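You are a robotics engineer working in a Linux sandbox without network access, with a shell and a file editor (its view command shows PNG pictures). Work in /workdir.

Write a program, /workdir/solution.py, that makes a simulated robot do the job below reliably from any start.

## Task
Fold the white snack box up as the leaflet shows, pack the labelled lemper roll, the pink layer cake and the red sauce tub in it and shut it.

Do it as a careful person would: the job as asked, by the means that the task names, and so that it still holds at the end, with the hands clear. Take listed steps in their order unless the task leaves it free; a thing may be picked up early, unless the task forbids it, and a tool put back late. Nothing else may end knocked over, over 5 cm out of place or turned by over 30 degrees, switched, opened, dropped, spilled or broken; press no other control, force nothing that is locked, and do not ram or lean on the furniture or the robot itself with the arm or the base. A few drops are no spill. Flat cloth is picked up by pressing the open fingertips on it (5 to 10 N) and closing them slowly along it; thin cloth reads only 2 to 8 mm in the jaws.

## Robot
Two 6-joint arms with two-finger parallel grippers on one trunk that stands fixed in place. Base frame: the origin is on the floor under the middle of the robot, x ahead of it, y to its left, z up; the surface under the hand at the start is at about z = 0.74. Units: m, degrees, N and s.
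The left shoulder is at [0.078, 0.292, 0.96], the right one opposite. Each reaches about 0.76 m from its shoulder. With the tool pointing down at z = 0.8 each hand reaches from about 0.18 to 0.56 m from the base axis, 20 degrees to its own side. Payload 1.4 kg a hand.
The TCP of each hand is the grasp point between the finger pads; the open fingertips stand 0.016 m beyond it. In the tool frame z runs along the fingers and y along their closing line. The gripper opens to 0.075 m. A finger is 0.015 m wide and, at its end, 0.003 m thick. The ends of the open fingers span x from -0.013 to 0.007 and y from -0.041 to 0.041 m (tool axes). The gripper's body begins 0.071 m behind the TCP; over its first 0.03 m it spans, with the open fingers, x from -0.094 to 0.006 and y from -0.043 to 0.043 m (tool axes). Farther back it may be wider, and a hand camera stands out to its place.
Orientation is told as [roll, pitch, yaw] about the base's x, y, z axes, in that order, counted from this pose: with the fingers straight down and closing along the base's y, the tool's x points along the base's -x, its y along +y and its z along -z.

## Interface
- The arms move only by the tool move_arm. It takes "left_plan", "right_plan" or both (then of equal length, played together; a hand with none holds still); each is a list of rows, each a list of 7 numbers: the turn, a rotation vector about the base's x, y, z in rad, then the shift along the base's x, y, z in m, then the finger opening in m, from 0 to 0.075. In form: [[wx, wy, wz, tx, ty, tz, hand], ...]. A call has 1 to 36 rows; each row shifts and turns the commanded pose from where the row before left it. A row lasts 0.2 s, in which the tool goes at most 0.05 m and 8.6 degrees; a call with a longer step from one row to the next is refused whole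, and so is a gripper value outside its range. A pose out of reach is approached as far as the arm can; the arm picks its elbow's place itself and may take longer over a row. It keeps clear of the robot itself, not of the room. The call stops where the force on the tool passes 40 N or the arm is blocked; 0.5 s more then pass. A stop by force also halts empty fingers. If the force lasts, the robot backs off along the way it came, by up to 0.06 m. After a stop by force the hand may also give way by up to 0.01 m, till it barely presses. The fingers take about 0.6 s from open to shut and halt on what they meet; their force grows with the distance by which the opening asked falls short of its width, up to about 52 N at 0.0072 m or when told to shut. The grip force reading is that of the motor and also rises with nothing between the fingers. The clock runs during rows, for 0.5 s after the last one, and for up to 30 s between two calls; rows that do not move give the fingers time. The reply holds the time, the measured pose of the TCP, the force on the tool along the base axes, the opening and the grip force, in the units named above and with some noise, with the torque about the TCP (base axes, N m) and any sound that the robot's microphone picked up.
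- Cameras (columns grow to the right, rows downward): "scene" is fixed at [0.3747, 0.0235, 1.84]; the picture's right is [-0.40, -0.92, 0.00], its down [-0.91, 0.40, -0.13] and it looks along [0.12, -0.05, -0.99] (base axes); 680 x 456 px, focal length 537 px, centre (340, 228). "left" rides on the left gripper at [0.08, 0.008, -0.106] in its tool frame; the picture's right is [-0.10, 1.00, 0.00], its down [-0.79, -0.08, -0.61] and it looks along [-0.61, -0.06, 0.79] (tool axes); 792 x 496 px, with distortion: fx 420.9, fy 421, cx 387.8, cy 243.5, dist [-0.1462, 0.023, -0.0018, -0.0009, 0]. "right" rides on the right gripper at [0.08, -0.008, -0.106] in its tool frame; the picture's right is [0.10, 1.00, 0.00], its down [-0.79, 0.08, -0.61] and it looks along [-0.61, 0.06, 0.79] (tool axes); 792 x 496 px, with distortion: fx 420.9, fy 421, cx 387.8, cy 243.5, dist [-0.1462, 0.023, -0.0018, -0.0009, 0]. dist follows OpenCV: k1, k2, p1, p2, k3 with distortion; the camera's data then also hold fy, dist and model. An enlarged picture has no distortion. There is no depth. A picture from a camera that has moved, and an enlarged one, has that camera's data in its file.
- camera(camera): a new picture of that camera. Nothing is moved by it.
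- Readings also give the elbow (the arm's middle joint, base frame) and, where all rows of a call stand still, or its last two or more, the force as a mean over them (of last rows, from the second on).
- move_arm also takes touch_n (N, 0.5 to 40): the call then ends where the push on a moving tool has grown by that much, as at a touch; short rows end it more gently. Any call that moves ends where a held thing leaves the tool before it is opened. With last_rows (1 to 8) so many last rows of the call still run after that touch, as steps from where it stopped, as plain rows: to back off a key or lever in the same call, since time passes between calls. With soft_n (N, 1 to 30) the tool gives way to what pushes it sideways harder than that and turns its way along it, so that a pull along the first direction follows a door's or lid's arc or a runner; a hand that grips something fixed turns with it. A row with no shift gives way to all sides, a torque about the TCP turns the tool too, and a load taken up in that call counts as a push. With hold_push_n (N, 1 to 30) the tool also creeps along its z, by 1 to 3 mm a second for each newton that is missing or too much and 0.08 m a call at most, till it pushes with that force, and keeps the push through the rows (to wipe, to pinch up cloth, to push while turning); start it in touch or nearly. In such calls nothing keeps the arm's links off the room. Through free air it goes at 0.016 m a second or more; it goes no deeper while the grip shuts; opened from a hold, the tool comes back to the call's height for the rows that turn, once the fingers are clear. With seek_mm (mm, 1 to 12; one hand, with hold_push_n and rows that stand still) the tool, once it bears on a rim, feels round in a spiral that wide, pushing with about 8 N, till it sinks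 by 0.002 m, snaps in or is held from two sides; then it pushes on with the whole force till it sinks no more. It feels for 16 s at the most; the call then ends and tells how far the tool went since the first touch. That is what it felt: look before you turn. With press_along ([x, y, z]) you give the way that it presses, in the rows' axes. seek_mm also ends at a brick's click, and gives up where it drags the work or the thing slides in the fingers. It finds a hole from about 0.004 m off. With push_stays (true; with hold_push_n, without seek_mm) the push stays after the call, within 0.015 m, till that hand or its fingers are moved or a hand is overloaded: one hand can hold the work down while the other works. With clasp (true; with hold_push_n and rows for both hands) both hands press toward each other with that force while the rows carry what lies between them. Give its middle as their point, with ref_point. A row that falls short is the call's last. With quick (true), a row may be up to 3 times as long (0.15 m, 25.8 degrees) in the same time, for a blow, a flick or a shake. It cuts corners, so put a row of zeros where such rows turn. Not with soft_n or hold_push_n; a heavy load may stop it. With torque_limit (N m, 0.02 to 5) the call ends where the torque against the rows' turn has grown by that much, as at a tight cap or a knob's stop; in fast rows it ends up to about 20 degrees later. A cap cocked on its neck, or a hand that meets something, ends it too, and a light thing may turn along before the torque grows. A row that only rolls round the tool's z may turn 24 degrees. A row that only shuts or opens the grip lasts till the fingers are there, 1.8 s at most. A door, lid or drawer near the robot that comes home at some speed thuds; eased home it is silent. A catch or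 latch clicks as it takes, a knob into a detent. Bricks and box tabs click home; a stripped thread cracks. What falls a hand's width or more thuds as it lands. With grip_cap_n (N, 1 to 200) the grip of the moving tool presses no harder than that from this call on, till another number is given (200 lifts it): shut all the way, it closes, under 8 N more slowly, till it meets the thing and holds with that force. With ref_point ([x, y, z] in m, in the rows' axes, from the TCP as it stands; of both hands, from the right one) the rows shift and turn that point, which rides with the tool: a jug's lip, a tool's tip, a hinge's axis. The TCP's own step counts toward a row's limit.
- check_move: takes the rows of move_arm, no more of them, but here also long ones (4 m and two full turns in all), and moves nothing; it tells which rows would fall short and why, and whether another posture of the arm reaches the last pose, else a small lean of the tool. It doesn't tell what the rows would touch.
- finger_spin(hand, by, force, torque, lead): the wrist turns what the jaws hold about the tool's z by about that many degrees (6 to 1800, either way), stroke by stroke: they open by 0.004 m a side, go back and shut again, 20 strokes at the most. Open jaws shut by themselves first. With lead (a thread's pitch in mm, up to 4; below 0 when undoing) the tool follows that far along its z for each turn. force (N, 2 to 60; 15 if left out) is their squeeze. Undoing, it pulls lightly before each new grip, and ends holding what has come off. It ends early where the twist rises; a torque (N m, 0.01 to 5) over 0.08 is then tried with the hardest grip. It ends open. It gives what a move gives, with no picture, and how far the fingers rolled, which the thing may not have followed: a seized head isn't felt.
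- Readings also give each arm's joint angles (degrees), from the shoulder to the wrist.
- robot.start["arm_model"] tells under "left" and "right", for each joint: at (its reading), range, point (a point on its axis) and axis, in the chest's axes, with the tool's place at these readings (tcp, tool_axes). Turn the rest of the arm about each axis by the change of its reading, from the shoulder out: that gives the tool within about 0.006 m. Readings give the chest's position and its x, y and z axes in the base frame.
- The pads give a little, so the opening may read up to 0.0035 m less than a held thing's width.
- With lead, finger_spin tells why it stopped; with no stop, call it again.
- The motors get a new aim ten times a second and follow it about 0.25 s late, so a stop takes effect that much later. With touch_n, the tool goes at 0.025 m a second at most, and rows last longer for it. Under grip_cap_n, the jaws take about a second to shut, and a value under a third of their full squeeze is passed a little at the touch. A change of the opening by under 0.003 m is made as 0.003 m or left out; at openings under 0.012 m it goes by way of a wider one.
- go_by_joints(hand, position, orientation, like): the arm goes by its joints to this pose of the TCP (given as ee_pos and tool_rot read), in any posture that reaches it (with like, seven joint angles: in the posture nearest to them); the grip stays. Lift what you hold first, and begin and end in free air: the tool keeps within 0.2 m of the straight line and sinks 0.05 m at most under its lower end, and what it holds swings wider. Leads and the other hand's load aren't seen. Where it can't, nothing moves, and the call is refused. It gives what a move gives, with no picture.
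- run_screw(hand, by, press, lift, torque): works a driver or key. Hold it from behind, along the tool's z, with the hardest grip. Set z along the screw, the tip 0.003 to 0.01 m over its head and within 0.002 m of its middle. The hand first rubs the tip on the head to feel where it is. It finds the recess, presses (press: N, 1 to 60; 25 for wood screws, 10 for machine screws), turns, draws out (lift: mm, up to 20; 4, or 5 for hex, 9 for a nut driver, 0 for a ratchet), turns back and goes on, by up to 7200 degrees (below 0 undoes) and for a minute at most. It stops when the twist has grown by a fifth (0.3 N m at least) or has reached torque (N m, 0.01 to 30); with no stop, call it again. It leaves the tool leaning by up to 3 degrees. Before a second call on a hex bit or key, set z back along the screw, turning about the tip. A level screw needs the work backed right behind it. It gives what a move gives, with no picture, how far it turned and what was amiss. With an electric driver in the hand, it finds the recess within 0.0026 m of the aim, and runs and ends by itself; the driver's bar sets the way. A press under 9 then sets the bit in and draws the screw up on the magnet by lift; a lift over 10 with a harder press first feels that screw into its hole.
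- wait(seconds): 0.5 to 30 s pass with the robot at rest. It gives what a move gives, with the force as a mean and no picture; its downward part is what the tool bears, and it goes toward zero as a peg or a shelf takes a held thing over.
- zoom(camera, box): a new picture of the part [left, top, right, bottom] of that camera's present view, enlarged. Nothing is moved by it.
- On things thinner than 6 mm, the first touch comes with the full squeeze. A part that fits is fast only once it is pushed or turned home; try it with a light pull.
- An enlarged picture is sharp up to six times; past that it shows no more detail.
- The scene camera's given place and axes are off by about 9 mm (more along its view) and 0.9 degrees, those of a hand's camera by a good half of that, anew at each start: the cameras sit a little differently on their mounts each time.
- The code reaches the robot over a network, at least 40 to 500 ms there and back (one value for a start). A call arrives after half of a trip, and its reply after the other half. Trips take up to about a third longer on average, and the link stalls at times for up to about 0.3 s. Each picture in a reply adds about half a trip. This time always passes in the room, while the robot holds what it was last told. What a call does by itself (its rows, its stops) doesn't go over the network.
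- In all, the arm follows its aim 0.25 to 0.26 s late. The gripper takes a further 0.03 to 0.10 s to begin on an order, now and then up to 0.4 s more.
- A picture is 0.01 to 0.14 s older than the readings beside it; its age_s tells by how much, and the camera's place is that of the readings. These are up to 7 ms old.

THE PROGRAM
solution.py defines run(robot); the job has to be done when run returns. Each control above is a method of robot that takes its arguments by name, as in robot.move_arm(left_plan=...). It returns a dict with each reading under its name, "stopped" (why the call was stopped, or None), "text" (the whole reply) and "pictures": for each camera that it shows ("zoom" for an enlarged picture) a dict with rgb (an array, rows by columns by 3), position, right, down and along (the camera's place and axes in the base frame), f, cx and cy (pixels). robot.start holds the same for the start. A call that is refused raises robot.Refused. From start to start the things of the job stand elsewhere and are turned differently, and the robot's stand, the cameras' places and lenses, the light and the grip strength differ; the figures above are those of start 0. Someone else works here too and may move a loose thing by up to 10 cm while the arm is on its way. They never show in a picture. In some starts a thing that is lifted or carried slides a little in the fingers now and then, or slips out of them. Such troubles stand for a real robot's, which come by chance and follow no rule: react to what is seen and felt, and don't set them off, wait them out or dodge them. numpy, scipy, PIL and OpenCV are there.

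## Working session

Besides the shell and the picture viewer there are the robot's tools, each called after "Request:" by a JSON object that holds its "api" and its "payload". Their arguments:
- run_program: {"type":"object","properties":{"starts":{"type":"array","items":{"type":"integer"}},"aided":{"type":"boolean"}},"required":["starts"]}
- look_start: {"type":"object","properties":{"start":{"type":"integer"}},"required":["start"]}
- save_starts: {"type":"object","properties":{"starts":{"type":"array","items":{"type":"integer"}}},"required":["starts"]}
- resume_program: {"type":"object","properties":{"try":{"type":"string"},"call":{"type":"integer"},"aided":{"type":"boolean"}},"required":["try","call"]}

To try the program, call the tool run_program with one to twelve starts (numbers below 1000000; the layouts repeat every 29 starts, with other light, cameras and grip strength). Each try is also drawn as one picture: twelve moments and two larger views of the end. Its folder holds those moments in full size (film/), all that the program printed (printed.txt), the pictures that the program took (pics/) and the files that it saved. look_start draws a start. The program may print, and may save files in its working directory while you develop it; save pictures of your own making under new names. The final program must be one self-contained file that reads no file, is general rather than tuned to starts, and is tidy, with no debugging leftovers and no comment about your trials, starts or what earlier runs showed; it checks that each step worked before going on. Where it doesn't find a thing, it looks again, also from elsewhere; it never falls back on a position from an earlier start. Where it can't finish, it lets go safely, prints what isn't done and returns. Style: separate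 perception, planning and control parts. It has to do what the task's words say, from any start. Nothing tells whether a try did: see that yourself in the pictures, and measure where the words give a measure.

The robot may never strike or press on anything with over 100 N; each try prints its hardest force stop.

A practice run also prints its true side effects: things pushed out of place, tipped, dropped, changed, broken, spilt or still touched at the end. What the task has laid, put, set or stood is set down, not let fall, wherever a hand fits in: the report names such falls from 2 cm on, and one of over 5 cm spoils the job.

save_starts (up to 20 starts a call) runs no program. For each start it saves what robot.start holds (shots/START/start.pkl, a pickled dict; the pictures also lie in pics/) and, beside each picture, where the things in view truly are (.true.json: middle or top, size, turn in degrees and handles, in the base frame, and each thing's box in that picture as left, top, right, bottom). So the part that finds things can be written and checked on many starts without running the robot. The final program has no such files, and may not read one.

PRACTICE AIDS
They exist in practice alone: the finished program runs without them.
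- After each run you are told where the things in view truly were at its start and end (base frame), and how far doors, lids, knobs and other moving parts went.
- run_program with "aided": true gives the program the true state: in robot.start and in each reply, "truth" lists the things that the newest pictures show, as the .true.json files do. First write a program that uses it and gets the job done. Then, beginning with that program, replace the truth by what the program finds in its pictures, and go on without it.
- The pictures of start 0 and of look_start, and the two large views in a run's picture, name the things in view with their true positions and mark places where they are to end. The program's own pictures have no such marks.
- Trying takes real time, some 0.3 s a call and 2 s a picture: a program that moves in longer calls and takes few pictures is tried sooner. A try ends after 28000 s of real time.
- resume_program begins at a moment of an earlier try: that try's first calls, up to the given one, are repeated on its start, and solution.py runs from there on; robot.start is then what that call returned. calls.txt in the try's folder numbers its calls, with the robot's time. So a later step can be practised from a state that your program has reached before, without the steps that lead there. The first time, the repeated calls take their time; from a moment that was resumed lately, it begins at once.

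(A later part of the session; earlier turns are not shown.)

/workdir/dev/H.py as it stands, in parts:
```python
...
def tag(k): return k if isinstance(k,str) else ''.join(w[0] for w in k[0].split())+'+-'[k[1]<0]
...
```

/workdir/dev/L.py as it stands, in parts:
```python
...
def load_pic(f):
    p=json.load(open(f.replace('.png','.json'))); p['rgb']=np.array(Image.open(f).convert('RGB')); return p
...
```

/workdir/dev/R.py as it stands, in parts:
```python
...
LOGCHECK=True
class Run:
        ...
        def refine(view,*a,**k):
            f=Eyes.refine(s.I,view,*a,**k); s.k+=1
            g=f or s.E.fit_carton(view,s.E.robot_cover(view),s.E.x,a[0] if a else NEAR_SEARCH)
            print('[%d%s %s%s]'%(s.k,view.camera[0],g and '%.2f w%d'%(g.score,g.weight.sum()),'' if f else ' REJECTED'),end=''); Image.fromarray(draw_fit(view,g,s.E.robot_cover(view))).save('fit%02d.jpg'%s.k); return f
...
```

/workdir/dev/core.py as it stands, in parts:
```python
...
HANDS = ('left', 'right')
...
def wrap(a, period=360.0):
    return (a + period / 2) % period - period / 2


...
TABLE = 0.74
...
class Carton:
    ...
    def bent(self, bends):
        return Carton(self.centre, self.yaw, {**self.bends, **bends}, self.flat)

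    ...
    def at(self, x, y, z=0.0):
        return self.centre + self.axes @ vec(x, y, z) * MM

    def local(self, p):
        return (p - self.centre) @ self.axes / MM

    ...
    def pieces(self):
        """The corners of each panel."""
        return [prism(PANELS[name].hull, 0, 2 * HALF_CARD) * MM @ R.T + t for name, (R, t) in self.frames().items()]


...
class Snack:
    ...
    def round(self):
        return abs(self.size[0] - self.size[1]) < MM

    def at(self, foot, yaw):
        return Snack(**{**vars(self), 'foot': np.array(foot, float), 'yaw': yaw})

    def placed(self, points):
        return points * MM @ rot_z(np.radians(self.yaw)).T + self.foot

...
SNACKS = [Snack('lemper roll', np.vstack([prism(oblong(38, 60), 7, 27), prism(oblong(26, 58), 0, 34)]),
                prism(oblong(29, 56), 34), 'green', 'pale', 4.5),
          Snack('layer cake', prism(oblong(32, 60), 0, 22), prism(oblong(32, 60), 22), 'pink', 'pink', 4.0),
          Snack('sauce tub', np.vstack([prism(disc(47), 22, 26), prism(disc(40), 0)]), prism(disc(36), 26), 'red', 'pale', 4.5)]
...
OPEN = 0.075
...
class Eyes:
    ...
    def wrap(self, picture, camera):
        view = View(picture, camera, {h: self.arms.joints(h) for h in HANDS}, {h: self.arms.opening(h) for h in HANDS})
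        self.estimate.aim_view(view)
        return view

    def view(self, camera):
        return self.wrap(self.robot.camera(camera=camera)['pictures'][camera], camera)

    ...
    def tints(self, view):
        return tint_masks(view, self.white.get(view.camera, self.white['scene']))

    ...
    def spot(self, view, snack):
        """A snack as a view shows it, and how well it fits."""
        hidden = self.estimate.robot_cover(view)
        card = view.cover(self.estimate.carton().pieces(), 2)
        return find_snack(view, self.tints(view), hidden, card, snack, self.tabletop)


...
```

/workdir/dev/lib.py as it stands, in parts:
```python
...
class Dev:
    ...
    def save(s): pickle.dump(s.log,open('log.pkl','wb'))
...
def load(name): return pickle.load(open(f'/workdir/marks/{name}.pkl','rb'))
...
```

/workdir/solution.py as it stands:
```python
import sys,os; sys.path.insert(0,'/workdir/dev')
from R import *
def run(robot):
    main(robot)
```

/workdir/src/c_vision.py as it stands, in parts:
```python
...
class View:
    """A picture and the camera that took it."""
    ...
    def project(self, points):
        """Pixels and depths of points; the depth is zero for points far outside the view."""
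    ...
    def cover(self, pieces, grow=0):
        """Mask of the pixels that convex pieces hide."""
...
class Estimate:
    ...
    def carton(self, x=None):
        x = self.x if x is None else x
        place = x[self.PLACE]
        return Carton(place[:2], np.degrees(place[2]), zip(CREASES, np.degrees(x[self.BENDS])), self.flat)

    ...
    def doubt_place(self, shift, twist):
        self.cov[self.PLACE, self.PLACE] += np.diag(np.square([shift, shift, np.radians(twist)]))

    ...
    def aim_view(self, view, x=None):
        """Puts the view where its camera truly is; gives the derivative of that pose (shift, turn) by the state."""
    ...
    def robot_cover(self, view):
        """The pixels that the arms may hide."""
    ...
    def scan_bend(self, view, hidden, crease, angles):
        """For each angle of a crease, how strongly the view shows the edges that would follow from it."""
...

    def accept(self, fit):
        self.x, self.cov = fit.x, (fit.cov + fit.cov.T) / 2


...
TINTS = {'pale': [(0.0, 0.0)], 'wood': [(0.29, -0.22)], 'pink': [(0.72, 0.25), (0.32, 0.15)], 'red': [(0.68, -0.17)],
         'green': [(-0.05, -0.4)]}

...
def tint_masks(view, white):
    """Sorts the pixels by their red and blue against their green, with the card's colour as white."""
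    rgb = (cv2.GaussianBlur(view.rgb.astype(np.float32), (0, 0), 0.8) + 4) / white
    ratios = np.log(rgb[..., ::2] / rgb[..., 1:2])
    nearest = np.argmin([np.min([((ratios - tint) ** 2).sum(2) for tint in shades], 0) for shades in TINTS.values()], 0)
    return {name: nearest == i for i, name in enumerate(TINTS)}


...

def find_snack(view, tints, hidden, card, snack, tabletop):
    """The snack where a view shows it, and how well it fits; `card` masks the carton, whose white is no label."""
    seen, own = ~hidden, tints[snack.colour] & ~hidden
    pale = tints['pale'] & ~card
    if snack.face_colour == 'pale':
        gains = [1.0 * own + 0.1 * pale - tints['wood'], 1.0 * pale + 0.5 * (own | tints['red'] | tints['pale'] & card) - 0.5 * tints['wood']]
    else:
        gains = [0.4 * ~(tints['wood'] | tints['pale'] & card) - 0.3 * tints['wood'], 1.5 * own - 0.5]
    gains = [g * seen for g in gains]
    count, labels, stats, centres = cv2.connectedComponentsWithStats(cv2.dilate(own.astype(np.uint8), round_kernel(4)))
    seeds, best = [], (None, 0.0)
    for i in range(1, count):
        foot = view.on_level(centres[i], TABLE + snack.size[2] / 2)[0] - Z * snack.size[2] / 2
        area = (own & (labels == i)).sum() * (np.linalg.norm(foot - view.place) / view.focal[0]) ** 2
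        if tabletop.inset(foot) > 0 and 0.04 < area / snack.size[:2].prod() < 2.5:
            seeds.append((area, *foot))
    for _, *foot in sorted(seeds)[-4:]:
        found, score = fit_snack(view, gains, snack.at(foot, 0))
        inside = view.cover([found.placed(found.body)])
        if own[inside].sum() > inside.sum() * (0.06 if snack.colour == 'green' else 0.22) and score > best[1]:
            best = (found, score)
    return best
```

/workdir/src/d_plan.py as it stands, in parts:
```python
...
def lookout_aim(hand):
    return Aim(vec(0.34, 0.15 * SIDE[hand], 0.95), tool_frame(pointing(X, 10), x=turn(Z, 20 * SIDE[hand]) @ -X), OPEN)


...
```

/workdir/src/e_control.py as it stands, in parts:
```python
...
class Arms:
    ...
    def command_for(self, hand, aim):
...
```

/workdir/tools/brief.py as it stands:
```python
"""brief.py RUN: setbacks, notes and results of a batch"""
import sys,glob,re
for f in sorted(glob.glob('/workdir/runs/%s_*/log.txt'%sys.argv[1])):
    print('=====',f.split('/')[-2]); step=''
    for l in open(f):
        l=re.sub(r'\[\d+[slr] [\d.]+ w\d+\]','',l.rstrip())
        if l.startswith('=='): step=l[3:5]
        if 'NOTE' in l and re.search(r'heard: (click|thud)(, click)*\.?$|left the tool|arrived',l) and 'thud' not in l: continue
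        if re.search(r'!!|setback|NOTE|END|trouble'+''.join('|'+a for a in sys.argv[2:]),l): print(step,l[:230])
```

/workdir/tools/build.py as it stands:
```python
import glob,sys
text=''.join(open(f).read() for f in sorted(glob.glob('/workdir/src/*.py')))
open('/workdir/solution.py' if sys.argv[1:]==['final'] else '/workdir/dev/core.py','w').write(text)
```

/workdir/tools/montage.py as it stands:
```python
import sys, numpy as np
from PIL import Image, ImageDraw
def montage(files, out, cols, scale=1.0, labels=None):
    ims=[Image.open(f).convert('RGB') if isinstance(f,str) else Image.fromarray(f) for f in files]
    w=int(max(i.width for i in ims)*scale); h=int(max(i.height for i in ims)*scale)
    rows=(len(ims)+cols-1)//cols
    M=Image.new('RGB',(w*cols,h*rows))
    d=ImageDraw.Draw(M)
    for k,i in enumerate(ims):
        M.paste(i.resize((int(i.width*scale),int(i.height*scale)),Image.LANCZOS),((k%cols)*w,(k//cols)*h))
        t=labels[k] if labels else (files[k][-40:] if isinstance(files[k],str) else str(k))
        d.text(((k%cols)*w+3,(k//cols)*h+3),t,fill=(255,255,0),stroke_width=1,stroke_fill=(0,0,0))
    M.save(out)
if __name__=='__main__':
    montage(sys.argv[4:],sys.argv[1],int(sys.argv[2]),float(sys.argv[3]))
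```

```bash
cd /workdir
python3 tools/brief.py 076 "in box" | cut -c1-170 | grep -v "END ok"; rm -f view/a.png; f(){ ls runs/076_start$1/pics/*zoom.png | tail -$2 | head -1; }; grep -n "set down\|in box" runs/076_start44/log.txt | cut -c1-100; ls runs/076_start44/pics | tail -30 | grep png
```

```text
===== 076_start40
9    NOTE 220 stopped in row 1 (left hand): the force on the tool passed its limit at 40 N (the readings are from after the stop); the commanded pose is now the measured 
11 #232 snacks in box 0.00 None open [75.0, 74.7]
11 #247 snacks in box 0.37 [-50.4   3.2   0. ] roll at [455  56] err(137,271,-2) z3 tilt0 open [75.0, 74.7]
12 #249 snacks in box 0.00 None roll at [455  56] err(-14,-9,6) z3 tilt0 open [75.0, 74.7]
12 #264 snacks in box 0.92 [-2.2  4.6 -0. ] cake at [457   7] err(-95,273,-43) z3 tilt0 open [74.9, 74.7]
13 #266 snacks in box 0.00 None cake at [457   7] err(-14,-8,-1) z3 tilt0 open [74.9, 74.7]
13 #286 snacks in box 0.60 [46.  -1.9  0. ]  tub at [452 -42] err(-106,-474,0) z3 tilt0 roll at [456  56] err(-15,-9,5) z3 tilt0 cake at [459   8] err(-16,-9,-1) z3 tilt0
===== 076_start41
11 #211 snacks in box 0.00 None cake at [258 223] err(1,-10,-8) z0 tilt0 open [75.0, 74.7]
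11 #226 snacks in box 0.35 [-70.5  -9.9  -0. ] roll at [454  46] err(118,282,2) z3 tilt0 open [75.0, 74.7]
12 #228 snacks in box 0.00 None roll at [454  46] err(-16,21,36) z3 tilt0 open [75.0, 74.7]
12 #243 snacks in box 0.88 [ 1.3 -0.6  0. ] cake at [450  -8] err(-205,237,-81) z3 tilt0 open [75.0, 74.9]
13 #245 snacks in box 0.00 None cake at [450  -8] err(-5,3,1) z3 tilt0 open [75.0, 74.9]
13 #265 snacks in box 0.60 [46.8  0.3 -0. ]  tub at [449 -54] err(-134,-471,0) z3 tilt0 roll at [455  46] err(-17,21,35) z3 tilt0 cake at [453  -3] err(-8,-2,1) z3 tilt0 
===== 076_start42
11 #235 snacks in box 0.55 [-319.3  132.7    0. ] open [75.0, 75.0]
11 #250 snacks in box 0.24 [  6.9 -32.5  -0. ] roll at [442  59] err(132,268,-3) z3 tilt0 open [75.0, 75.0]
11 !! pack:2061 < <lambda>:2348
11 #250 setback: the lemper roll is not to be seen in the box box d(-13,3,1) |
11 #252 snacks in box 0.24 [  6.7 -30.8   0. ] open [75.0, 75.0]
11 !! move_aside:2030 < pack:2056 < <lambda>:2348
11 #266 setback: the lemper roll cannot be moved aside l(-159,-101,207)F(-0,0,1)o75 r(140,-108,210)F(0,0,0)o75 box d(-12,4,1) |
11 #272 snacks in box 0.24 [  4.5 -29.1  -0. ] open [75.0, 75.0]
11 !! move_aside:2030 < pack:2056 < <lambda>:2348
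11 #286 setback: the lemper roll cannot be moved aside l(-162,-98,211)F(1,0,-1)o75 r(143,-109,210)F(0,0,-0)o75 box d(-12,4,1) |
11 !! move_aside:2030 < pack:2056 < <lambda>:2348 Setback('the lemper roll cannot be moved aside')
11 END FAILED in 11 pack the lemper roll at call 290: Setback('the lemper roll cannot be moved aside') | front=89.2 back=89.1? fe+=89.5 be+=89.5? o+=89.6 r+=88.7 i+=90.6 
===== 076_start43
2  !! tip_base:2116 < raise_walls:2129
2  #99 setback: the base did not come up l(-15,-119,100)F(-0,1,-1)o51 r(29,86,4)F(0,0,-20)o75 box d(-5,-10,1) |
8    NOTE 178 stopped in row 2 (right hand): the force on the tool passed its limit at 40 N (the readings are from after the stop); the commanded pose is now the measured
9    NOTE 199 stopped in row 1 (left hand): the force on the tool passed its limit at 40 N (the readings are from after the stop); the commanded pose is now the measured 
11 #211 snacks in box 0.00 None open [75.1, 74.8]
11 #226 snacks in box 0.42 [-51.9   3.5  -0. ] roll at [445  54] err(-139,256,-65) z3 tilt0 open [75.1, 74.8]
12 #228 snacks in box 0.00 None roll at [445  54] err(-3,-6,1) z3 tilt0 open [75.1, 74.8]
12 #243 snacks in box 0.95 [-2.1  3.4 -0. ] cake at [448   6] err(-2,402,7) z3 tilt0 open [74.5, 74.8]
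13 #245 snacks in box 0.00 None cake at [448   6] err(-5,-7,0) z3 tilt0 open [74.5, 74.8]
13 #260 snacks in box 0.60 [47.6  6.   0. ]  tub at [453 -43] err(-86,-315,0) z3 tilt0 roll at [448  55] err(-6,-7,1) z3 tilt0 cake at [451   7] err(-8,-8,-1) z3 tilt0 op
===== 076_start44
11 #204 snacks in box 0.00 None open [75.0, 75.0]
11 #219 snacks in box 0.00 None roll at [443  58] err(-78,304,40) z3 tilt0 open [74.7, 75.0]
11 !! pack:2061 < <lambda>:2348
11 #219 setback: the lemper roll is not to be seen in the box box d(-10,-0,1) |
11 #221 snacks in box 0.00 None open [74.7, 75.0]
11 !! move_aside:2030 < pack:2056 < <lambda>:2348
11 #235 setback: the lemper roll cannot be moved aside l(-152,-109,213)F(0,0,-2)o75 r(150,-100,210)F(-0,0,-0)o75 box d(-10,0,1) |
11 #241 snacks in box 0.00 None open [74.7, 75.0]
11 !! move_aside:2030 < pack:2056 < <lambda>:2348
11 #255 setback: the lemper roll cannot be moved aside l(-151,-110,213)F(0,0,-2)o75 r(150,-99,209)F(-0,0,0)o75 box d(-10,0,1) |
11 !! move_aside:2030 < pack:2056 < <lambda>:2348 Setback('the lemper roll cannot be moved aside')
11 END FAILED in 11 pack the lemper roll at call 259: Setback('the lemper roll cannot be moved aside') | front=89.3 back=89.2? flap=1.0? fe+=89.5 be+=89.5? o+=89.6 r+=91.
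===== 076_start45
11 #214 snacks in box 0.00 None open [74.7, 75.0]
11 #229 snacks in box 0.00 None roll at [443  41] err(51,372,16) z3 tilt0 open [75.0, 75.0]
11 !! pack:2061 < <lambda>:2348
11 #229 setback: the lemper roll is not to be seen in the box box d(7,-2,-1) |
11 #231 snacks in box 0.00 None open [75.0, 75.0]
11 !! move_aside:2030 < pack:2056 < <lambda>:2348
11 #245 setback: the lemper roll cannot be moved aside l(-150,-114,209)F(-0,0,-0)o75 r(152,-97,210)F(-0,0,-0)o75 box d(7,-2,-1) |
11 #251 snacks in box 0.00 None open [75.0, 75.0]
11 !! move_aside:2030 < pack:2056 < <lambda>:2348
11 #265 setback: the lemper roll cannot be moved aside l(-150,-112,209)F(-0,0,0)o75 r(152,-97,209)F(-0,0,0)o75 box d(7,-2,-1) |
11 !! move_aside:2030 < pack:2056 < <lambda>:2348 Setback('the lemper roll cannot be moved aside')
11 END FAILED in 11 pack the lemper roll at call 269: Setback('the lemper roll cannot be moved aside') | front=89.2 back=89.2? flap=1.0? fe+=89.5 be+=89.5? o+=89.6 r+=93.
===== 076_start46
11 #205 snacks in box 0.00 None open [75.0, 75.0]
11 #220 snacks in box 0.35 [-52.9   2.5   0. ] roll at [449  43] err(135,289,1) z3 tilt0 open [74.5, 75.0]
12 #222 snacks in box 0.77 [-284.8  -68.7   -0. ] roll at [449  43] err(-8,8,-9) z3 tilt0 open [74.5, 75.0]
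12 #237 snacks in box 0.80 [-2.3  2.4 -0. ] cake at [448  -9] err(-86,291,-39) z3 tilt0 open [74.5, 75.0]
13 #239 snacks in box 0.00 None cake at [448  -9] err(-6,9,1) z3 tilt0 open [74.5, 75.0]
13 #254 snacks in box 0.54 [47.3  5.9  0. ]  tub at [452 -57] err(-46,-486,0) z3 tilt0 roll at [451  43] err(-10,8,-10) z3 tilt0 cake at [451  -6] err(-9,6,-1) z3 tilt0 o
===== 076_start47
9    NOTE 208 stopped in row 2 (right hand): the force on the tool passed its limit at 40 N (the readings are from after the stop); the commanded pose is now the measured
11 #220 snacks in box 0.00 None open [74.9, 74.9]
11 #235 snacks in box 0.44 [-50.9  -1.6   0. ] roll at [447  42] err(141,288,0) z3 tilt0 open [74.9, 74.9]
12 #237 snacks in box 0.00 None roll at [447  42] err(-6,0,1) z3 tilt0 open [74.9, 74.9]
12 #252 snacks in box 0.95 [0.5 3.6 0. ] cake at [450  -9] err(-86,371,34) z3 tilt0 open [74.9, 74.9]
13 #254 snacks in box 0.00 None cake at [450  -9] err(-4,0,-0) z3 tilt0 open [74.9, 74.9]
13 #274 snacks in box 0.63 [45.8  0.8 -0. ]  tub at [448 -54] err(-14,-555,0) z3 tilt0 roll at [449  42] err(-8,0,1) z3 tilt0 cake at [451  -5] err(-5,-4,1) z3 tilt0 open
===== 076_start48
11 #211 snacks in box 0.00 None open [74.9, 74.9]
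11 #226 snacks in box 0.43 [-50.9   3.3  -0. ] roll at [452  46] err(-91,239,25) z3 tilt0 open [74.9, 74.9]
12 #228 snacks in box 0.00 None roll at [452  46] err(-5,3,-1) z3 tilt0 open [74.9, 74.9]
12 #243 snacks in box 0.98 [-3.3  2.6  0. ] cake at [451  -1] err(133,329,-4) z3 tilt0 open [74.9, 74.9]
13 #245 snacks in box 0.00 None cake at [451  -1] err(-4,2,-0) z3 tilt0 open [74.9, 74.9]
13 #260 snacks in box 0.63 [48.1  6.8  0. ]  tub at [457 -52] err(115,-286,0) z3 tilt0 roll at [453  46] err(-6,3,-2) z3 tilt0 cake at [453   0] err(-6,1,-0) z3 tilt0 ope
===== 076_start50
11 #218 snacks in box 0.00 None open [74.8, 74.6]
11 #233 snacks in box 0.37 [-58.4  -2.8  -0. ] roll at [463  48] err(109,281,2) z3 tilt0 open [75.0, 74.6]
12 #235 snacks in box 0.00 None roll at [463  48] err(-16,4,25) z3 tilt0 open [75.0, 74.6]
12 #250 snacks in box 0.91 [-2.7 -4.7  0. ] open [74.5, 74.6]
13 #252 snacks in box 0.00 None cake at [454  -2] err(-11,-1,-0) z3 tilt0 open [74.5, 74.6]
13 #272 snacks in box 0.57 [50.7 -0.9 -0. ]  tub at [456 -56] err(-165,-438,0) z3 tilt0 roll at [464  48] err(-17,4,24) z3 tilt0 cake at [455  -3] err(-12,-0,-0) z3 tilt0
10:#35 set down roll at [357 370] err(63,-97,62) z0 tilt1 open [31.6, 75.0]
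15:#47 set down cake at [564 341] err(-11,-150,68) z0 tilt1 open [26.5, 75.0]
91:#204 snacks in box 0.00 None open [75.0, 75.0]
96:[50s 0.65 w185]#216 set down roll at [443  55] err(-78,307,38) z4 tilt6 open [30.7, 75.0]
97:#219 snacks in box 0.00 None roll at [443  58] err(-78,304,40) z3 tilt0 open [74.7, 75.0]
102:#221 snacks in box 0.00 None open [74.7, 75.0]
108:#241 snacks in box 0.00 None open [74.7, 75.0]
282_zoom.png
283_zoom.png
284_zoom.png
285_zoom.png
286_zoom.png
287_left.png
288_right.png
291_zoom.png
292_zoom.png
293_zoom.png
294_zoom.png
295_left.png
296_right.png
302_scene.png
303_scene.png
```

```bash
cd /workdir && grep -n "zoom" runs/076_start44/calls.txt | sed -n 1,200p | awk -F'[ :]' '{printf "%s ",$2}' ; head -3 runs/076_start44/calls.txt; ls runs/076_start44/pics | grep png | tr '\n' ' ' | tail -c 700
```

```text
3 22 23 25 26 38 50 52 55 61 64 70 73 79 80 81 82 105 106 108 130 131 132 134 138 143 144 149 154 159 160 165 166 169 170 185 203 204 205 214 219 220 221 222 223 224 225 230 231 232 233 240 241 242 243 244 245 250 251 252 253 1 2.8 s move_arm
2 3.0 s camera
3 3.7 s zoom
ng 169_zoom.png 174_right.png 175_zoom.png 176_zoom.png 180_right.png 181_zoom.png 187_zoom.png 192_left.png 193_zoom.png 194_zoom.png 198_left.png 199_zoom.png 200_zoom.png 204_zoom.png 205_zoom.png 222_zoom.png 242_zoom.png 243_zoom.png 244_zoom.png 246_left.png 248_left.png 253_zoom.png 259_zoom.png 260_zoom.png 261_zoom.png 262_zoom.png 263_zoom.png 264_zoom.png 265_zoom.png 266_left.png 267_right.png 270_zoom.png 271_zoom.png 272_zoom.png 273_zoom.png 274_left.png 275_right.png 281_zoom.png 282_zoom.png 283_zoom.png 284_zoom.png 285_zoom.png 286_zoom.png 287_left.png 288_right.png 291_zoom.png 292_zoom.png 293_zoom.png 294_zoom.png 295_left.png 296_right.png 302_scene.png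 303_scene.png 
```

```bash
cd /workdir && rm -f view/a.png; python3 tools/montage.py view/a.png 2 0.9 runs/076_start44/pics/259_zoom.png runs/076_start44/pics/253_zoom.png runs/076_start44/pics/266_left.png runs/076_start44/pics/274_left.png
```

```text
(no output)
```

View /workdir/view/a.png

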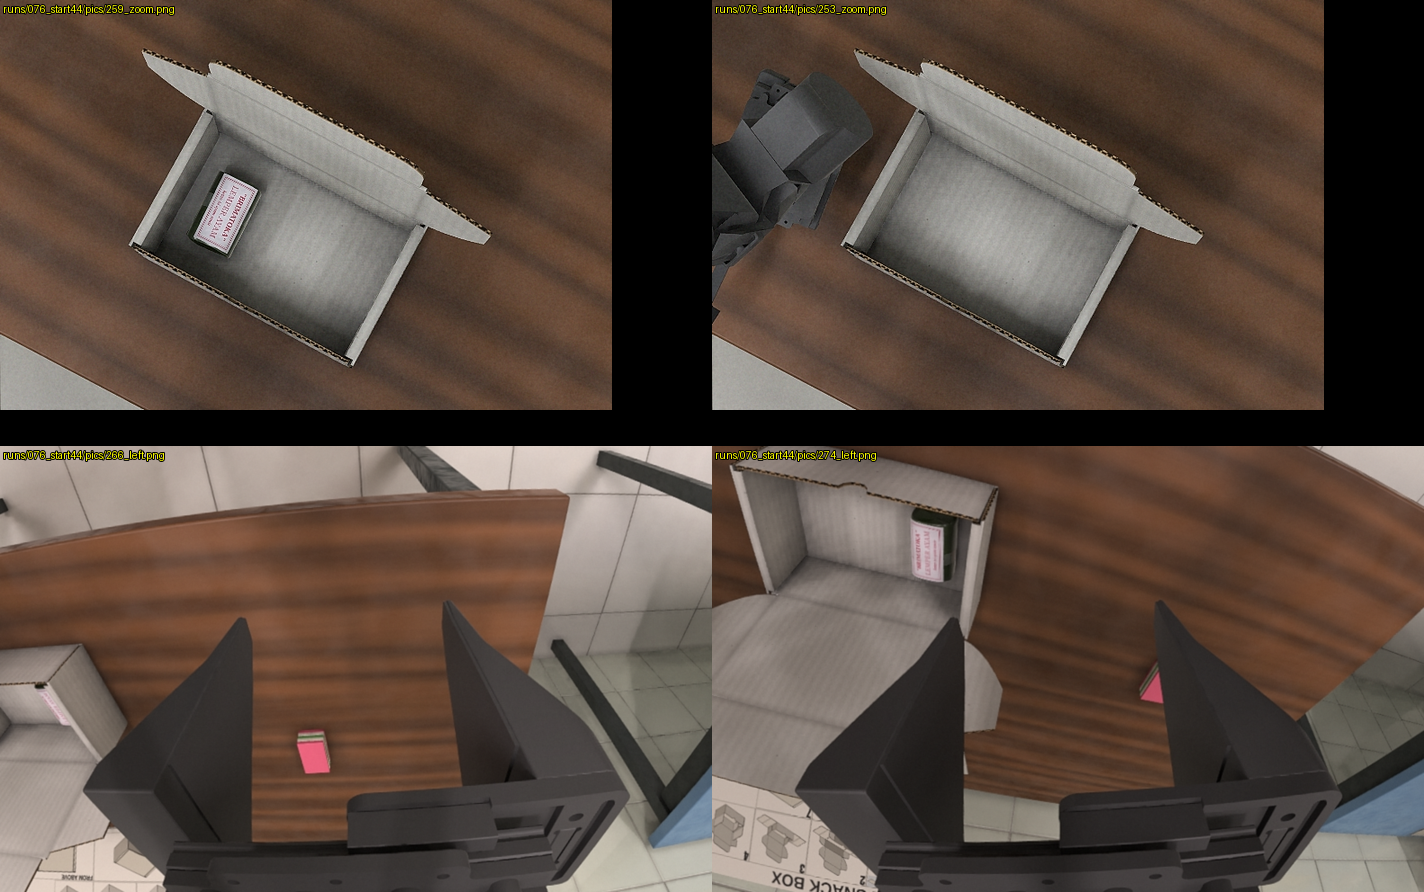

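```bash
cd /workdir && cat > /tmp/t.py <<'E'
import sys; sys.path.insert(0,'/workdir/dev')
from R import *
from collections import defaultdict
out=defaultdict(list)
for f in sorted(glob.glob('/workdir/runs/076_start*/chk*.pkl')):
    m=pickle.load(open(f,'rb')); E=m['E']; c=m['crease']; ang=np.arange(0,126 if c!='lid' else 93,2.0); row=[]
    for v in m['views'][:1]:
        ev=E.scan_bend(v,E.robot_cover(v),c,ang); tr=m['true'][c]
        lo=ang<(55 if c!='flap' else 35)
        row.append('%d/%d:%.0f|%.0f'%(ang[ev.argmax()],tr,ev[~lo].max(),ev[lo].max()))
    out[tag(c)]+=row
for k,v in out.items(): print(k,' '.join(v))
E
python3 /tmp/t.py; cat > /tmp/u.py <<'E'
import sys; sys.path.insert(0,'/workdir/dev')
from R import *
fs=sorted(glob.glob('/workdir/runs/076_start40/chk*.pkl'),key=lambda f:int(f.split('chk')[-1][:-4]))
ims=[cv2.resize(pickle.load(open(f,'rb'))['views'][0].rgb,None,fx=0.5,fy=0.5) for f in fs]
Image.fromarray(np.vstack([np.hstack(ims[:4]),np.hstack(ims[4:8])])).save('/workdir/view/a.png')
E
rm view/a.png; python3 /tmp/u.py
```

```text
be- 84/88:4|-2 82/85:5|-5 94/89:1|-6 84/83:6|3 84/84:5|2 82/84:4|-7 84/90:4|-1 86/87:5|2 94/89:4|-6 82/83:6|-5
fe- 90/91:11|-6 88/90:12|2 90/91:18|-2 90/90:20|-7 92/91:18|-3 90/91:21|2 90/91:21|1 90/91:19|-0 90/91:17|-5 88/90:12|-1
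be+ 84/84:5|3 84/86:2|-6 46/83:3|3 86/86:5|1 92/88:5|-7 84/86:5|0 50/87:3|3 46/89:3|5 48/86:5|5 84/86:2|-3
fe+ 90/90:13|1 92/90:9|2 92/91:19|1 90/90:21|-4 92/91:21|-1 90/90:20|-1 92/91:18|0 90/91:19|1 92/91:14|-7 92/90:13|0
flap 60/59:8|-11 64/59:6|-10 60/61:8|-10 68/64:6|-9 60/61:7|-10 62/62:4|-11 62/58:11|-8
w+ 88/90:25|6 92/88:27|10 90/91:29|13 94/92:26|11 92/91:27|10 94/90:30|3 88/92:26|6
w- 88/89:25|5 82/89:23|12 92/91:21|11 88/93:26|11 92/93:27|8 90/88:28|8 84/91:23|9
lid 56/91:7|7 54/91:8|8 56/91:9|9 56/91:9|7 56/91:9|8 52/91:10|11 56/91:8|8
```

View /workdir/view/a.png

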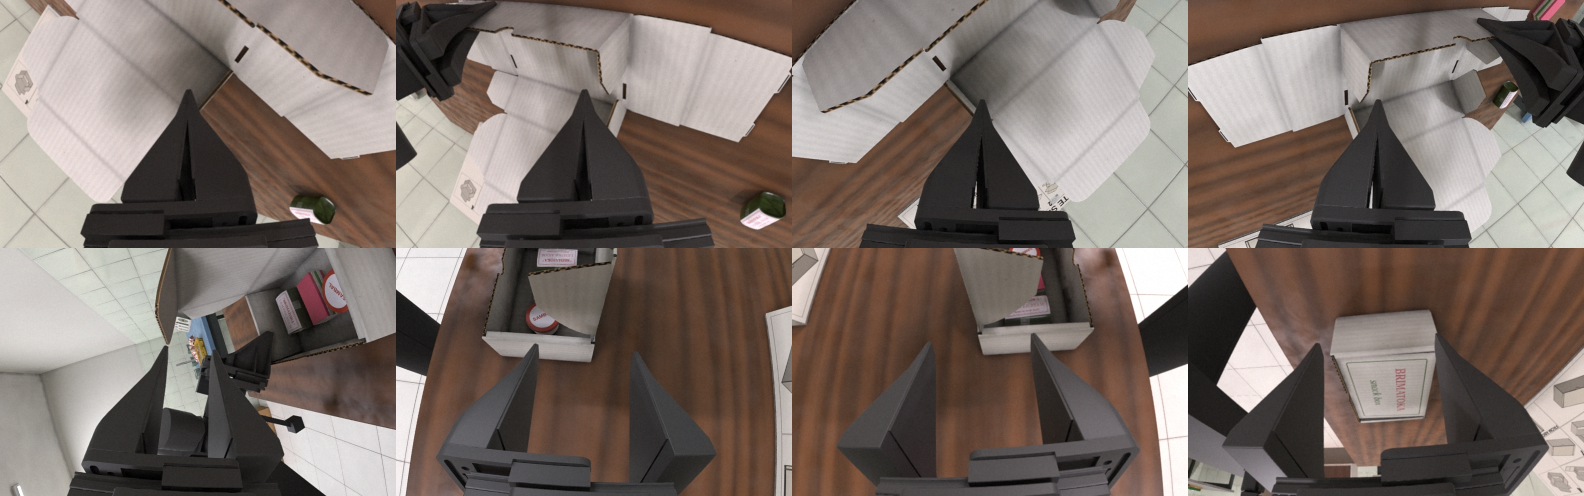

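```bash
cd /workdir && python3 - <<'E'
p='src/c_vision.py'; s=open(p).read()
s=s.replace('''    def accept(self, fit):''','''    def scan_outline(self, view, tints, hidden, crease, angles):
        """For each angle of a crease, how much more card than table the view shows within the carton's outline."""
        gain = (1.0 * tints['pale'] - tints['wood']) * ~hidden
        return np.array([gain[view.cover(self.carton().bent({crease: angle}).pieces())].sum() for angle in angles])

    def accept(self, fit):''')
s=s.replace('''    seen, own = ~hidden, tints[snack.colour] & ~hidden
''','''    seen, own = ~hidden, tints[snack.colour] & ~hidden
    if snack.colour == 'green' and (card & seen).any():
        own |= card & seen & (view.shade < 0.25 * np.percentile(view.shade[card & seen], 70))
''')
open(p,'w').write(s)
E
python3 tools/build.py; cat > /tmp/t.py <<'E'
import sys; sys.path.insert(0,'/workdir/dev')
from R import *
from L import load_pic
for f in sorted(glob.glob('/workdir/runs/076_start*/chk*.pkl')):
    m=pickle.load(open(f,'rb')); E=m['E']; c=m['crease']; ang=np.arange(50,93,2.0)
    if c!='lid': continue
    v=m['views'][0]; h=E.robot_cover(v); ev=E.scan_outline(v,tint_masks(v,m['white'][v.camera]),h,c,ang); print(ang[ev.argmax()],(ev-ev.max())[::-1][:10].astype(int))
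import re
for d in sorted(glob.glob('/workdir/runs/076_start*')):
    m=pickle.load(open(d+'/10.pkl','rb')); J=m['J']; I=J.eyes
    log=open(d+'/log.txt').read(); calls=[int(x) for x in re.findall(r'#(\d+) snacks in box',log)][:2]
    zc=[int(l.split()[0]) for l in open(d+'/calls.txt') if 'zoom' in l]; zf=sorted(glob.glob(d+'/pics/*_zoom.png')); out=[]
    for n in calls:
        v=I.wrap(load_pic(zf[zc.index(n)]),'scene'); J.estimate.doubt_place(0.005,2); I.refine(v,least=0.3)
        s,sc=I.spot(v,SNACKS[0].at((TABLE+0.003)*Z,0)); out.append('%.2f %s'%(sc,s and J.carton.local(s.foot)[:2].round()))
    print(d[-2:],out)
E
python3 /tmp/t.py
```

```text
90.0 [    0     0   -91  -367  -522  -651  -881  -963 -1185 -1411]
92.0 [    0  -242  -513  -866 -1259 -1727 -2161 -2684 -3100 -3393]
86.0 [  -55   -55   -43     0  -223  -656 -1048 -1434 -1881 -2331]
90.0 [    0     0   -11  -206  -648 -1079 -1501 -1931 -2378 -2790]
90.0 [    0     0    -1  -140  -506  -840 -1209 -1615 -1984 -2292]
90.0 [    0     0    -1  -143  -367  -611  -847 -1155 -1423 -1718]
90.0 [    0     0  -186  -581 -1067 -1500 -1976 -2484 -2953 -3480]
40 ['0.00 None', '0.52 [-67.  -4.]']
41 ['0.00 None', '0.48 [-76. -27.]']
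42 ['0.55 [-319.  133.]', '0.25 [ 10. -28.]']
43 ['0.41 [ 68. -25.]', '0.47 [-64. -35.]']
44 ['0.00 None', '0.47 [-72. -36.]']
45 ['0.00 None', '0.39 [-53.  -1.]']
46 ['0.00 None', '0.40 [-70. -30.]']
47 ['0.00 None', '0.48 [-63. -32.]']
48 ['0.00 None', '0.46 [-62. -12.]']
50 ['0.00 None', '0.39 [-71. -19.]']
```

```bash
cd /workdir && python3 - <<'E'
p='src/c_vision.py'; s=open(p).read()
a=s.index("def find_snack("); b=s.index("    gains = [g * seen for g in gains]")
s=s[:a]+'''def printed(view):
    """The pixels round which the brightness changes as it does in print, and not on plain card."""
    mean, square = (cv2.GaussianBlur(view.shade ** power, (0, 0), 3) for power in (1, 2))
    return square - mean ** 2 > (0.06 * mean + 3) ** 2


def find_snack(view, tints, hidden, card, snack, tabletop):
    """The snack where a view shows it, and how well it fits. `card` masks the carton: against its white
    a label shows only by its print, and a green leaf looks black."""
    seen, own, plain = ~hidden, tints[snack.colour] & ~hidden, tints['pale'] & card & ~printed(view)
    if snack.colour == 'green' and (card & seen).any():
        own |= card & seen & (view.shade < 0.3 * np.percentile(view.shade[card & seen], 70))
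    label, ground = tints['pale'] & ~plain, tints['wood'] | plain
    if snack.face_colour == 'pale':
        gains = [1.0 * own + 0.1 * label - ground * ~own, 1.0 * label + 0.5 * (own | tints['red']) * ~label - 0.5 * tints['wood']]
    else:
        gains = [0.4 * ~ground - 0.3 * tints['wood'], 1.5 * own - 0.5]
'''+s[b:]
open(p,'w').write(s)
E
python3 tools/build.py; cat > /tmp/t.py <<'E'
import sys; sys.path.insert(0,'/workdir/dev')
from R import *
from L import load_pic
import re
ims=[]
for d in sorted(glob.glob('/workdir/runs/076_start*')):
    m=pickle.load(open(d+'/10.pkl','rb')); J=m['J']; I=J.eyes
    log=open(d+'/log.txt').read(); calls=[int(x) for x in re.findall(r'#(\d+) snacks in box',log)][:6]
    zc=[int(l.split()[0]) for l in open(d+'/calls.txt') if 'zoom' in l]; zf=sorted(glob.glob(d+'/pics/*_zoom.png')); out=[]
    for k,n in enumerate(calls if 'FAILED' not in log else calls[:2]):
        v=I.wrap(load_pic(zf[zc.index(n)]),'scene'); J.estimate.doubt_place(0.005,2); I.refine(v,least=0.3)
        s,sc=I.spot(v,SNACKS[k//2].at((TABLE+0.003)*Z,0)); out.append('%.2f %s'%(sc,s and J.carton.local(s.foot)[:2].round().astype(int)))
        if k==1:
            im=v.rgb.copy(); im[printed(v)]//=2; im[...,2][printed(v)]+=100
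            if s: cv2.polylines(im,[cv2.convexHull(v.project(s.placed(s.body))[0].round().astype(np.int32))],True,(0,255,0),1)
            ims.append(im[60:420,100:500])
    print(d[-2:],out)
Image.fromarray(np.vstack([np.hstack(ims[:4]),np.hstack(ims[4:8])])).save('/workdir/view/a.png')
E
rm view/a.png; python3 /tmp/t.py
```

```text
40 ['0.29 [-87  41]', '0.75 [-73 -21]', '0.00 None', '0.94 [-2  5]', '0.00 None', '0.70 [47 -7]']
41 ['0.24 [ 71 -46]', '0.67 [-51   0]', '0.00 None', '0.92 [ 1 -1]', '0.00 None', '0.66 [47 -4]']
42 ['0.53 [-323  133]', '0.24 [-43  -8]']
43 ['0.40 [ 85 -26]', '0.77 [-52   3]', '0.00 None', '0.96 [-2  3]', '0.00 None', '0.76 [48 -2]']
44 ['0.35 [ 71 -42]', '0.73 [-51  -1]']
45 ['0.29 [ 14 -50]', '0.72 [-83   0]']
46 ['0.35 [ 18 -50]', '0.63 [-67 -31]', '0.77 [-285  -69]', '0.85 [-1  3]', '0.00 None', '0.71 [48 -2]']
47 ['0.00 None', '0.78 [-51  -1]', '0.00 None', '0.96 [1 3]', '0.00 None', '0.78 [47 -5]']
48 ['0.23 [ 74 -40]', '0.83 [-53   3]', '0.00 None', '0.98 [-3  2]', '0.00 None', '0.74 [48  1]']
50 ['0.26 [-11 -48]', '0.73 [-51   2]', '0.00 None', '0.94 [-3 -5]', '0.00 None', '0.70 [50 -5]']
```

View /workdir/view/a.png

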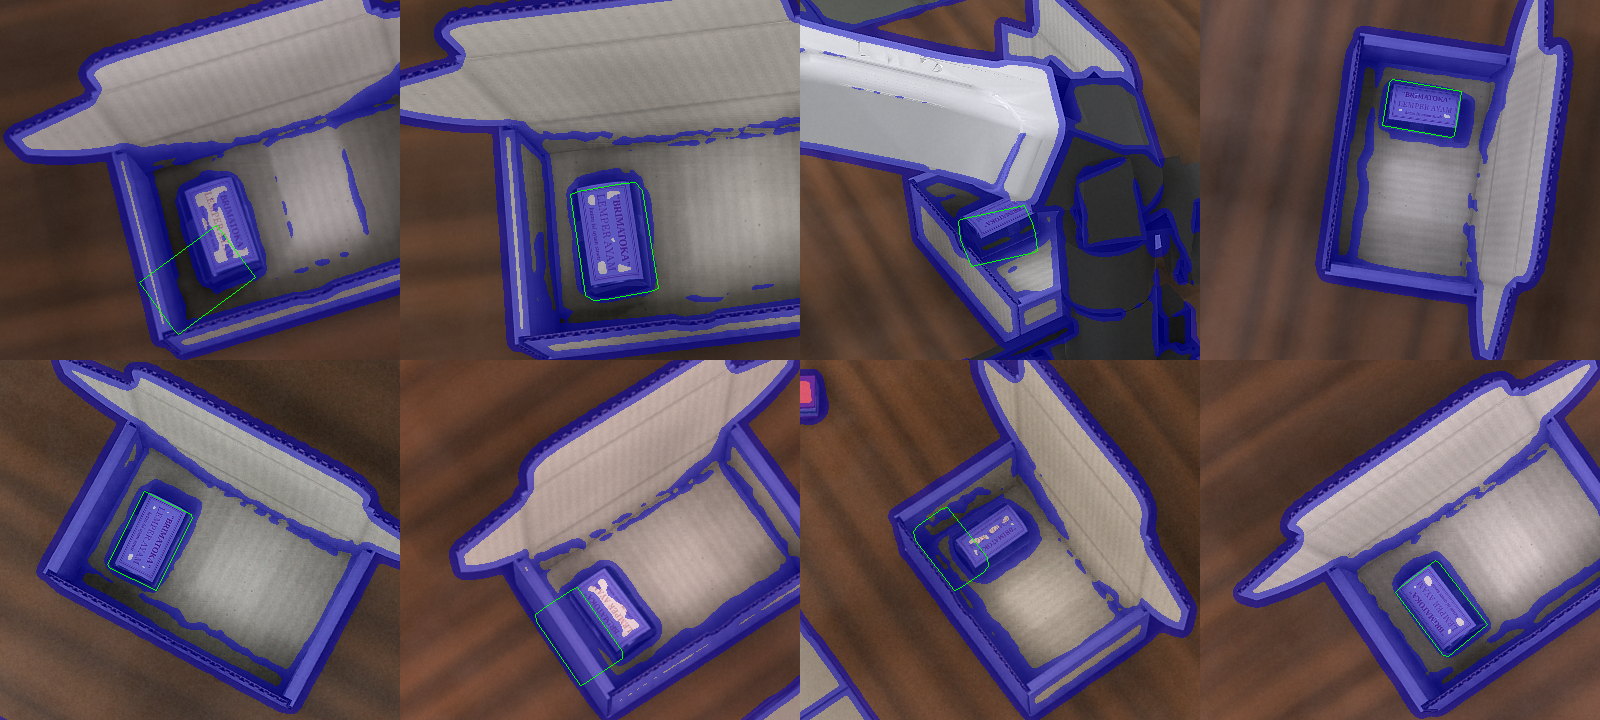

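```bash
cd /workdir && python3 - <<'E'
p='src/c_vision.py'; s=open(p).read()
a=s.index("def printed("); b=s.index("    gains = [g * seen for g in gains]")
s=s[:a]+'''def find_snack(view, tints, hidden, card, snack, tabletop):
    """The snack where a view shows it, and how well it fits; `card` masks the carton, whose white is no label."""
    seen, own = ~hidden, tints[snack.colour] & ~hidden
    pale = tints['pale'] & ~card
    if snack.face_colour == 'pale':
        gains = [1.0 * own + 0.1 * pale - tints['wood'], 1.0 * pale + 0.5 * (own | tints['red'] | tints['pale'] & card) - 0.5 * tints['wood']]
    else:
        gains = [0.4 * ~(tints['wood'] | tints['pale'] & card) - 0.3 * tints['wood'], 1.5 * own - 0.5]
'''+s[b:]
open(p,'w').write(s)
E
python3 tools/build.py; cat > /tmp/t.py <<'E'
import sys; sys.path.insert(0,'/workdir/dev')
from R import *
from L import load_pic
import re
ims=[]
for st in (42,44,45):
    d='/workdir/runs/076_start%d'%st
    m=pickle.load(open(d+'/10.pkl','rb')); J=m['J']; I=J.eyes
    for hand in HANDS:
        f=sorted(glob.glob(d+'/pics/*_%s.png'%hand))[-1]; P=load_pic(f)
        q={h:J.arms.command_for(h,lookout_aim(h)) for h in HANDS}
        v=View(P,hand,q,{h:OPEN for h in HANDS}); J.estimate.aim_view(v)
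        s,sc=I.spot(v,SNACKS[0].at((TABLE+0.003)*Z,0)); print(st,hand,'%.2f %s'%(sc,s and J.carton.local(s.foot)[:2].round().astype(int)))
        im=v.rgb.copy(); im[I.tints(v)['green']]=(0,255,0)
        if s: cv2.polylines(im,[cv2.convexHull(v.project(s.placed(s.body))[0].round().astype(np.int32))],True,(255,0,0),1)
        ims.append(im[:260,:400] if hand=='left' else im[:260,-400:])
Image.fromarray(np.vstack([np.hstack(ims[::2]),np.hstack(ims[1::2])])).save('/workdir/view/a.png')
import json
print([np.round(json.load(open(f))['position'],2).tolist() for f in sorted(glob.glob('/workdir/shots/*/pics/000_scene.json'))])
E
rm view/a.png; python3 /tmp/t.py
```

```text
42 left 0.43 [-43  11]
42 right 0.36 [-61   6]
44 left 0.41 [-40   0]
44 right 0.37 [-67   5]
45 left 0.35 [-41  17]
45 right 0.47 [-58  15]
[[0.37, 0.02, 1.84], [0.13, 0.04, 1.78], [0.22, -0.26, 1.8], [0.13, 0.17, 2.22], [0.03, -0.27, 1.75], [-0.04, 0.18, 2.18], [0.12, -0.34, 2.04], [0.04, -0.04, 2.13], [0.3, 0.28, 1.81], [0.29, 0.15, 1.87], [0.32, -0.16, 1.91], [0.33, -0.13, 1.76], [0.12, -0.18, 1.71], [0.24, -0.77, 1.53], [0.24, -0.06, 1.84], [0.18, -0.08, 1.8], [0.35, -0.07, 1.77], [0.32, -0.02, 1.86], [0.23, -0.11, 1.77], [0.13, -0.11, 2.1], [-0.03, -0.09, 2.13], [0.28, -0.15, 1.74], [-0.07, 0.18, 2.07], [0.23, 0.23, 1.84], [0.11, -0.14, 1.8], [0.13, 0.02, 1.81], [0.33, -0.12, 1.8], [0.28, -0.27, 1.82], [0.4, -0.04, 1.72]]
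```

View /workdir/view/a.png

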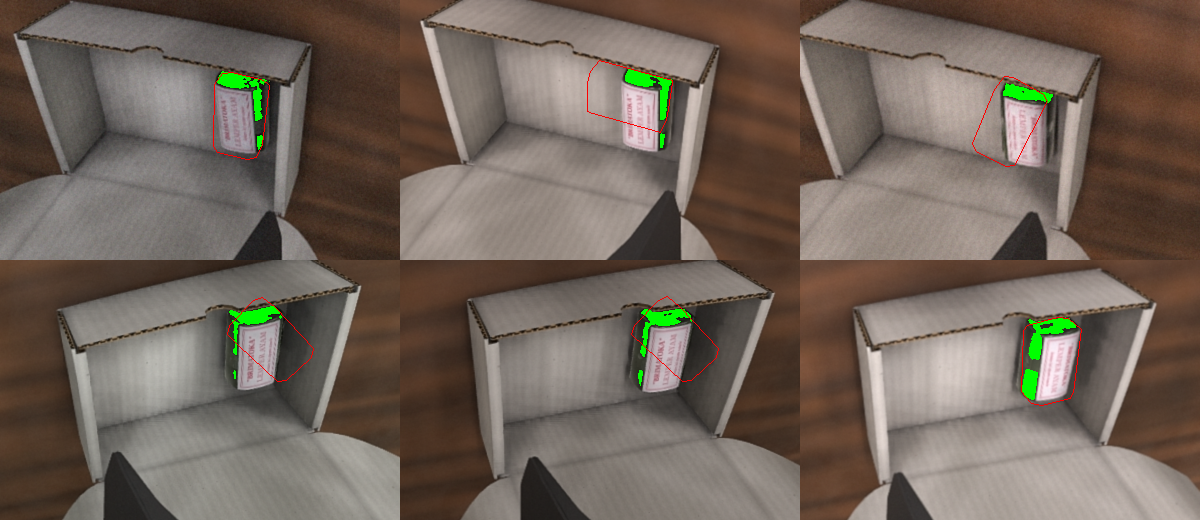

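```bash
cd /workdir && python3 - <<'E'
p='src/c_vision.py'; s=open(p).read()
s=s.replace("""         'green': [(-0.05, -0.4)]}""","""         'green': [(-0.05, -0.4)], 'lilac': [(0.11, 0.11)]}""")
s=s.replace("""    pale = tints['pale'] & ~card
""","""    pale = tints['pale'] & ~card | tints['lilac']
""")
open(p,'w').write(s)
E
python3 tools/build.py; cat >> /tmp/t.py <<'E'
for d in sorted(glob.glob('/workdir/runs/076_start*')):
    m=pickle.load(open(d+'/10.pkl','rb')); J=m['J']; I=J.eyes
    log=open(d+'/log.txt').read(); calls=[int(x) for x in re.findall(r'#(\d+) snacks in box',log)][:6]
    zc=[int(l.split()[0]) for l in open(d+'/calls.txt') if 'zoom' in l]; zf=sorted(glob.glob(d+'/pics/*_zoom.png')); out=[]
    for k,n in enumerate(calls if 'FAILED' not in log else calls[:2]):
        v=I.wrap(load_pic(zf[zc.index(n)]),'scene'); J.estimate.doubt_place(0.005,2); I.refine(v,least=0.3)
        s,sc=I.spot(v,SNACKS[k//2].at((TABLE+0.003)*Z,0)); out.append('%.2f %s'%(sc,s and J.carton.local(s.foot)[:2].round().astype(int)))
    print(d[-2:],out)
E
sed -i "s/im\[I.tints(v)\['green'\]\]=(0,255,0)/im[I.tints(v)['green']]=(0,255,0); im[I.tints(v)['lilac']]=(90,60,255)/; /^print(\[np.round/d" /tmp/t.py; rm view/a.png; python3 /tmp/t.py
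```

```text
42 left 0.58 [-43  11]
42 right 0.50 [-42   8]
44 left 0.60 [-54  15]
44 right 0.54 [-51  11]
45 left 0.50 [-59  22]
45 right 0.60 [-57  15]
40 ['0.00 None', '0.55 [-49   4]', '0.00 None', '0.93 [-2  5]', '0.00 None', '0.67 [47 -7]']
41 ['0.00 None', '0.53 [-50   1]', '0.00 None', '0.89 [ 1 -1]', '0.00 None', '0.66 [47 -4]']
42 ['0.56 [-319  133]', '0.24 [  8 -32]']
43 ['0.00 None', '0.64 [-53   4]', '0.00 None', '0.96 [-2  4]', '0.00 None', '0.68 [48 -1]']
44 ['0.00 None', '0.60 [-50  -1]']
45 ['0.00 None', '0.00 None']
46 ['0.00 None', '0.52 [-51   3]', '0.77 [-284  -68]', '0.81 [-2  3]', '0.00 None', '0.63 [48 -2]']
47 ['0.00 None', '0.61 [-51  -1]', '0.00 None', '0.95 [1 3]', '0.00 None', '0.66 [47 -5]']
48 ['0.00 None', '0.63 [-51   4]', '0.00 None', '0.98 [-3  2]', '0.00 None', '0.70 [48  1]']
50 ['0.00 None', '0.59 [-51   2]', '0.00 None', '0.92 [-2 -5]', '0.00 None', '0.65 [50 -5]']
```

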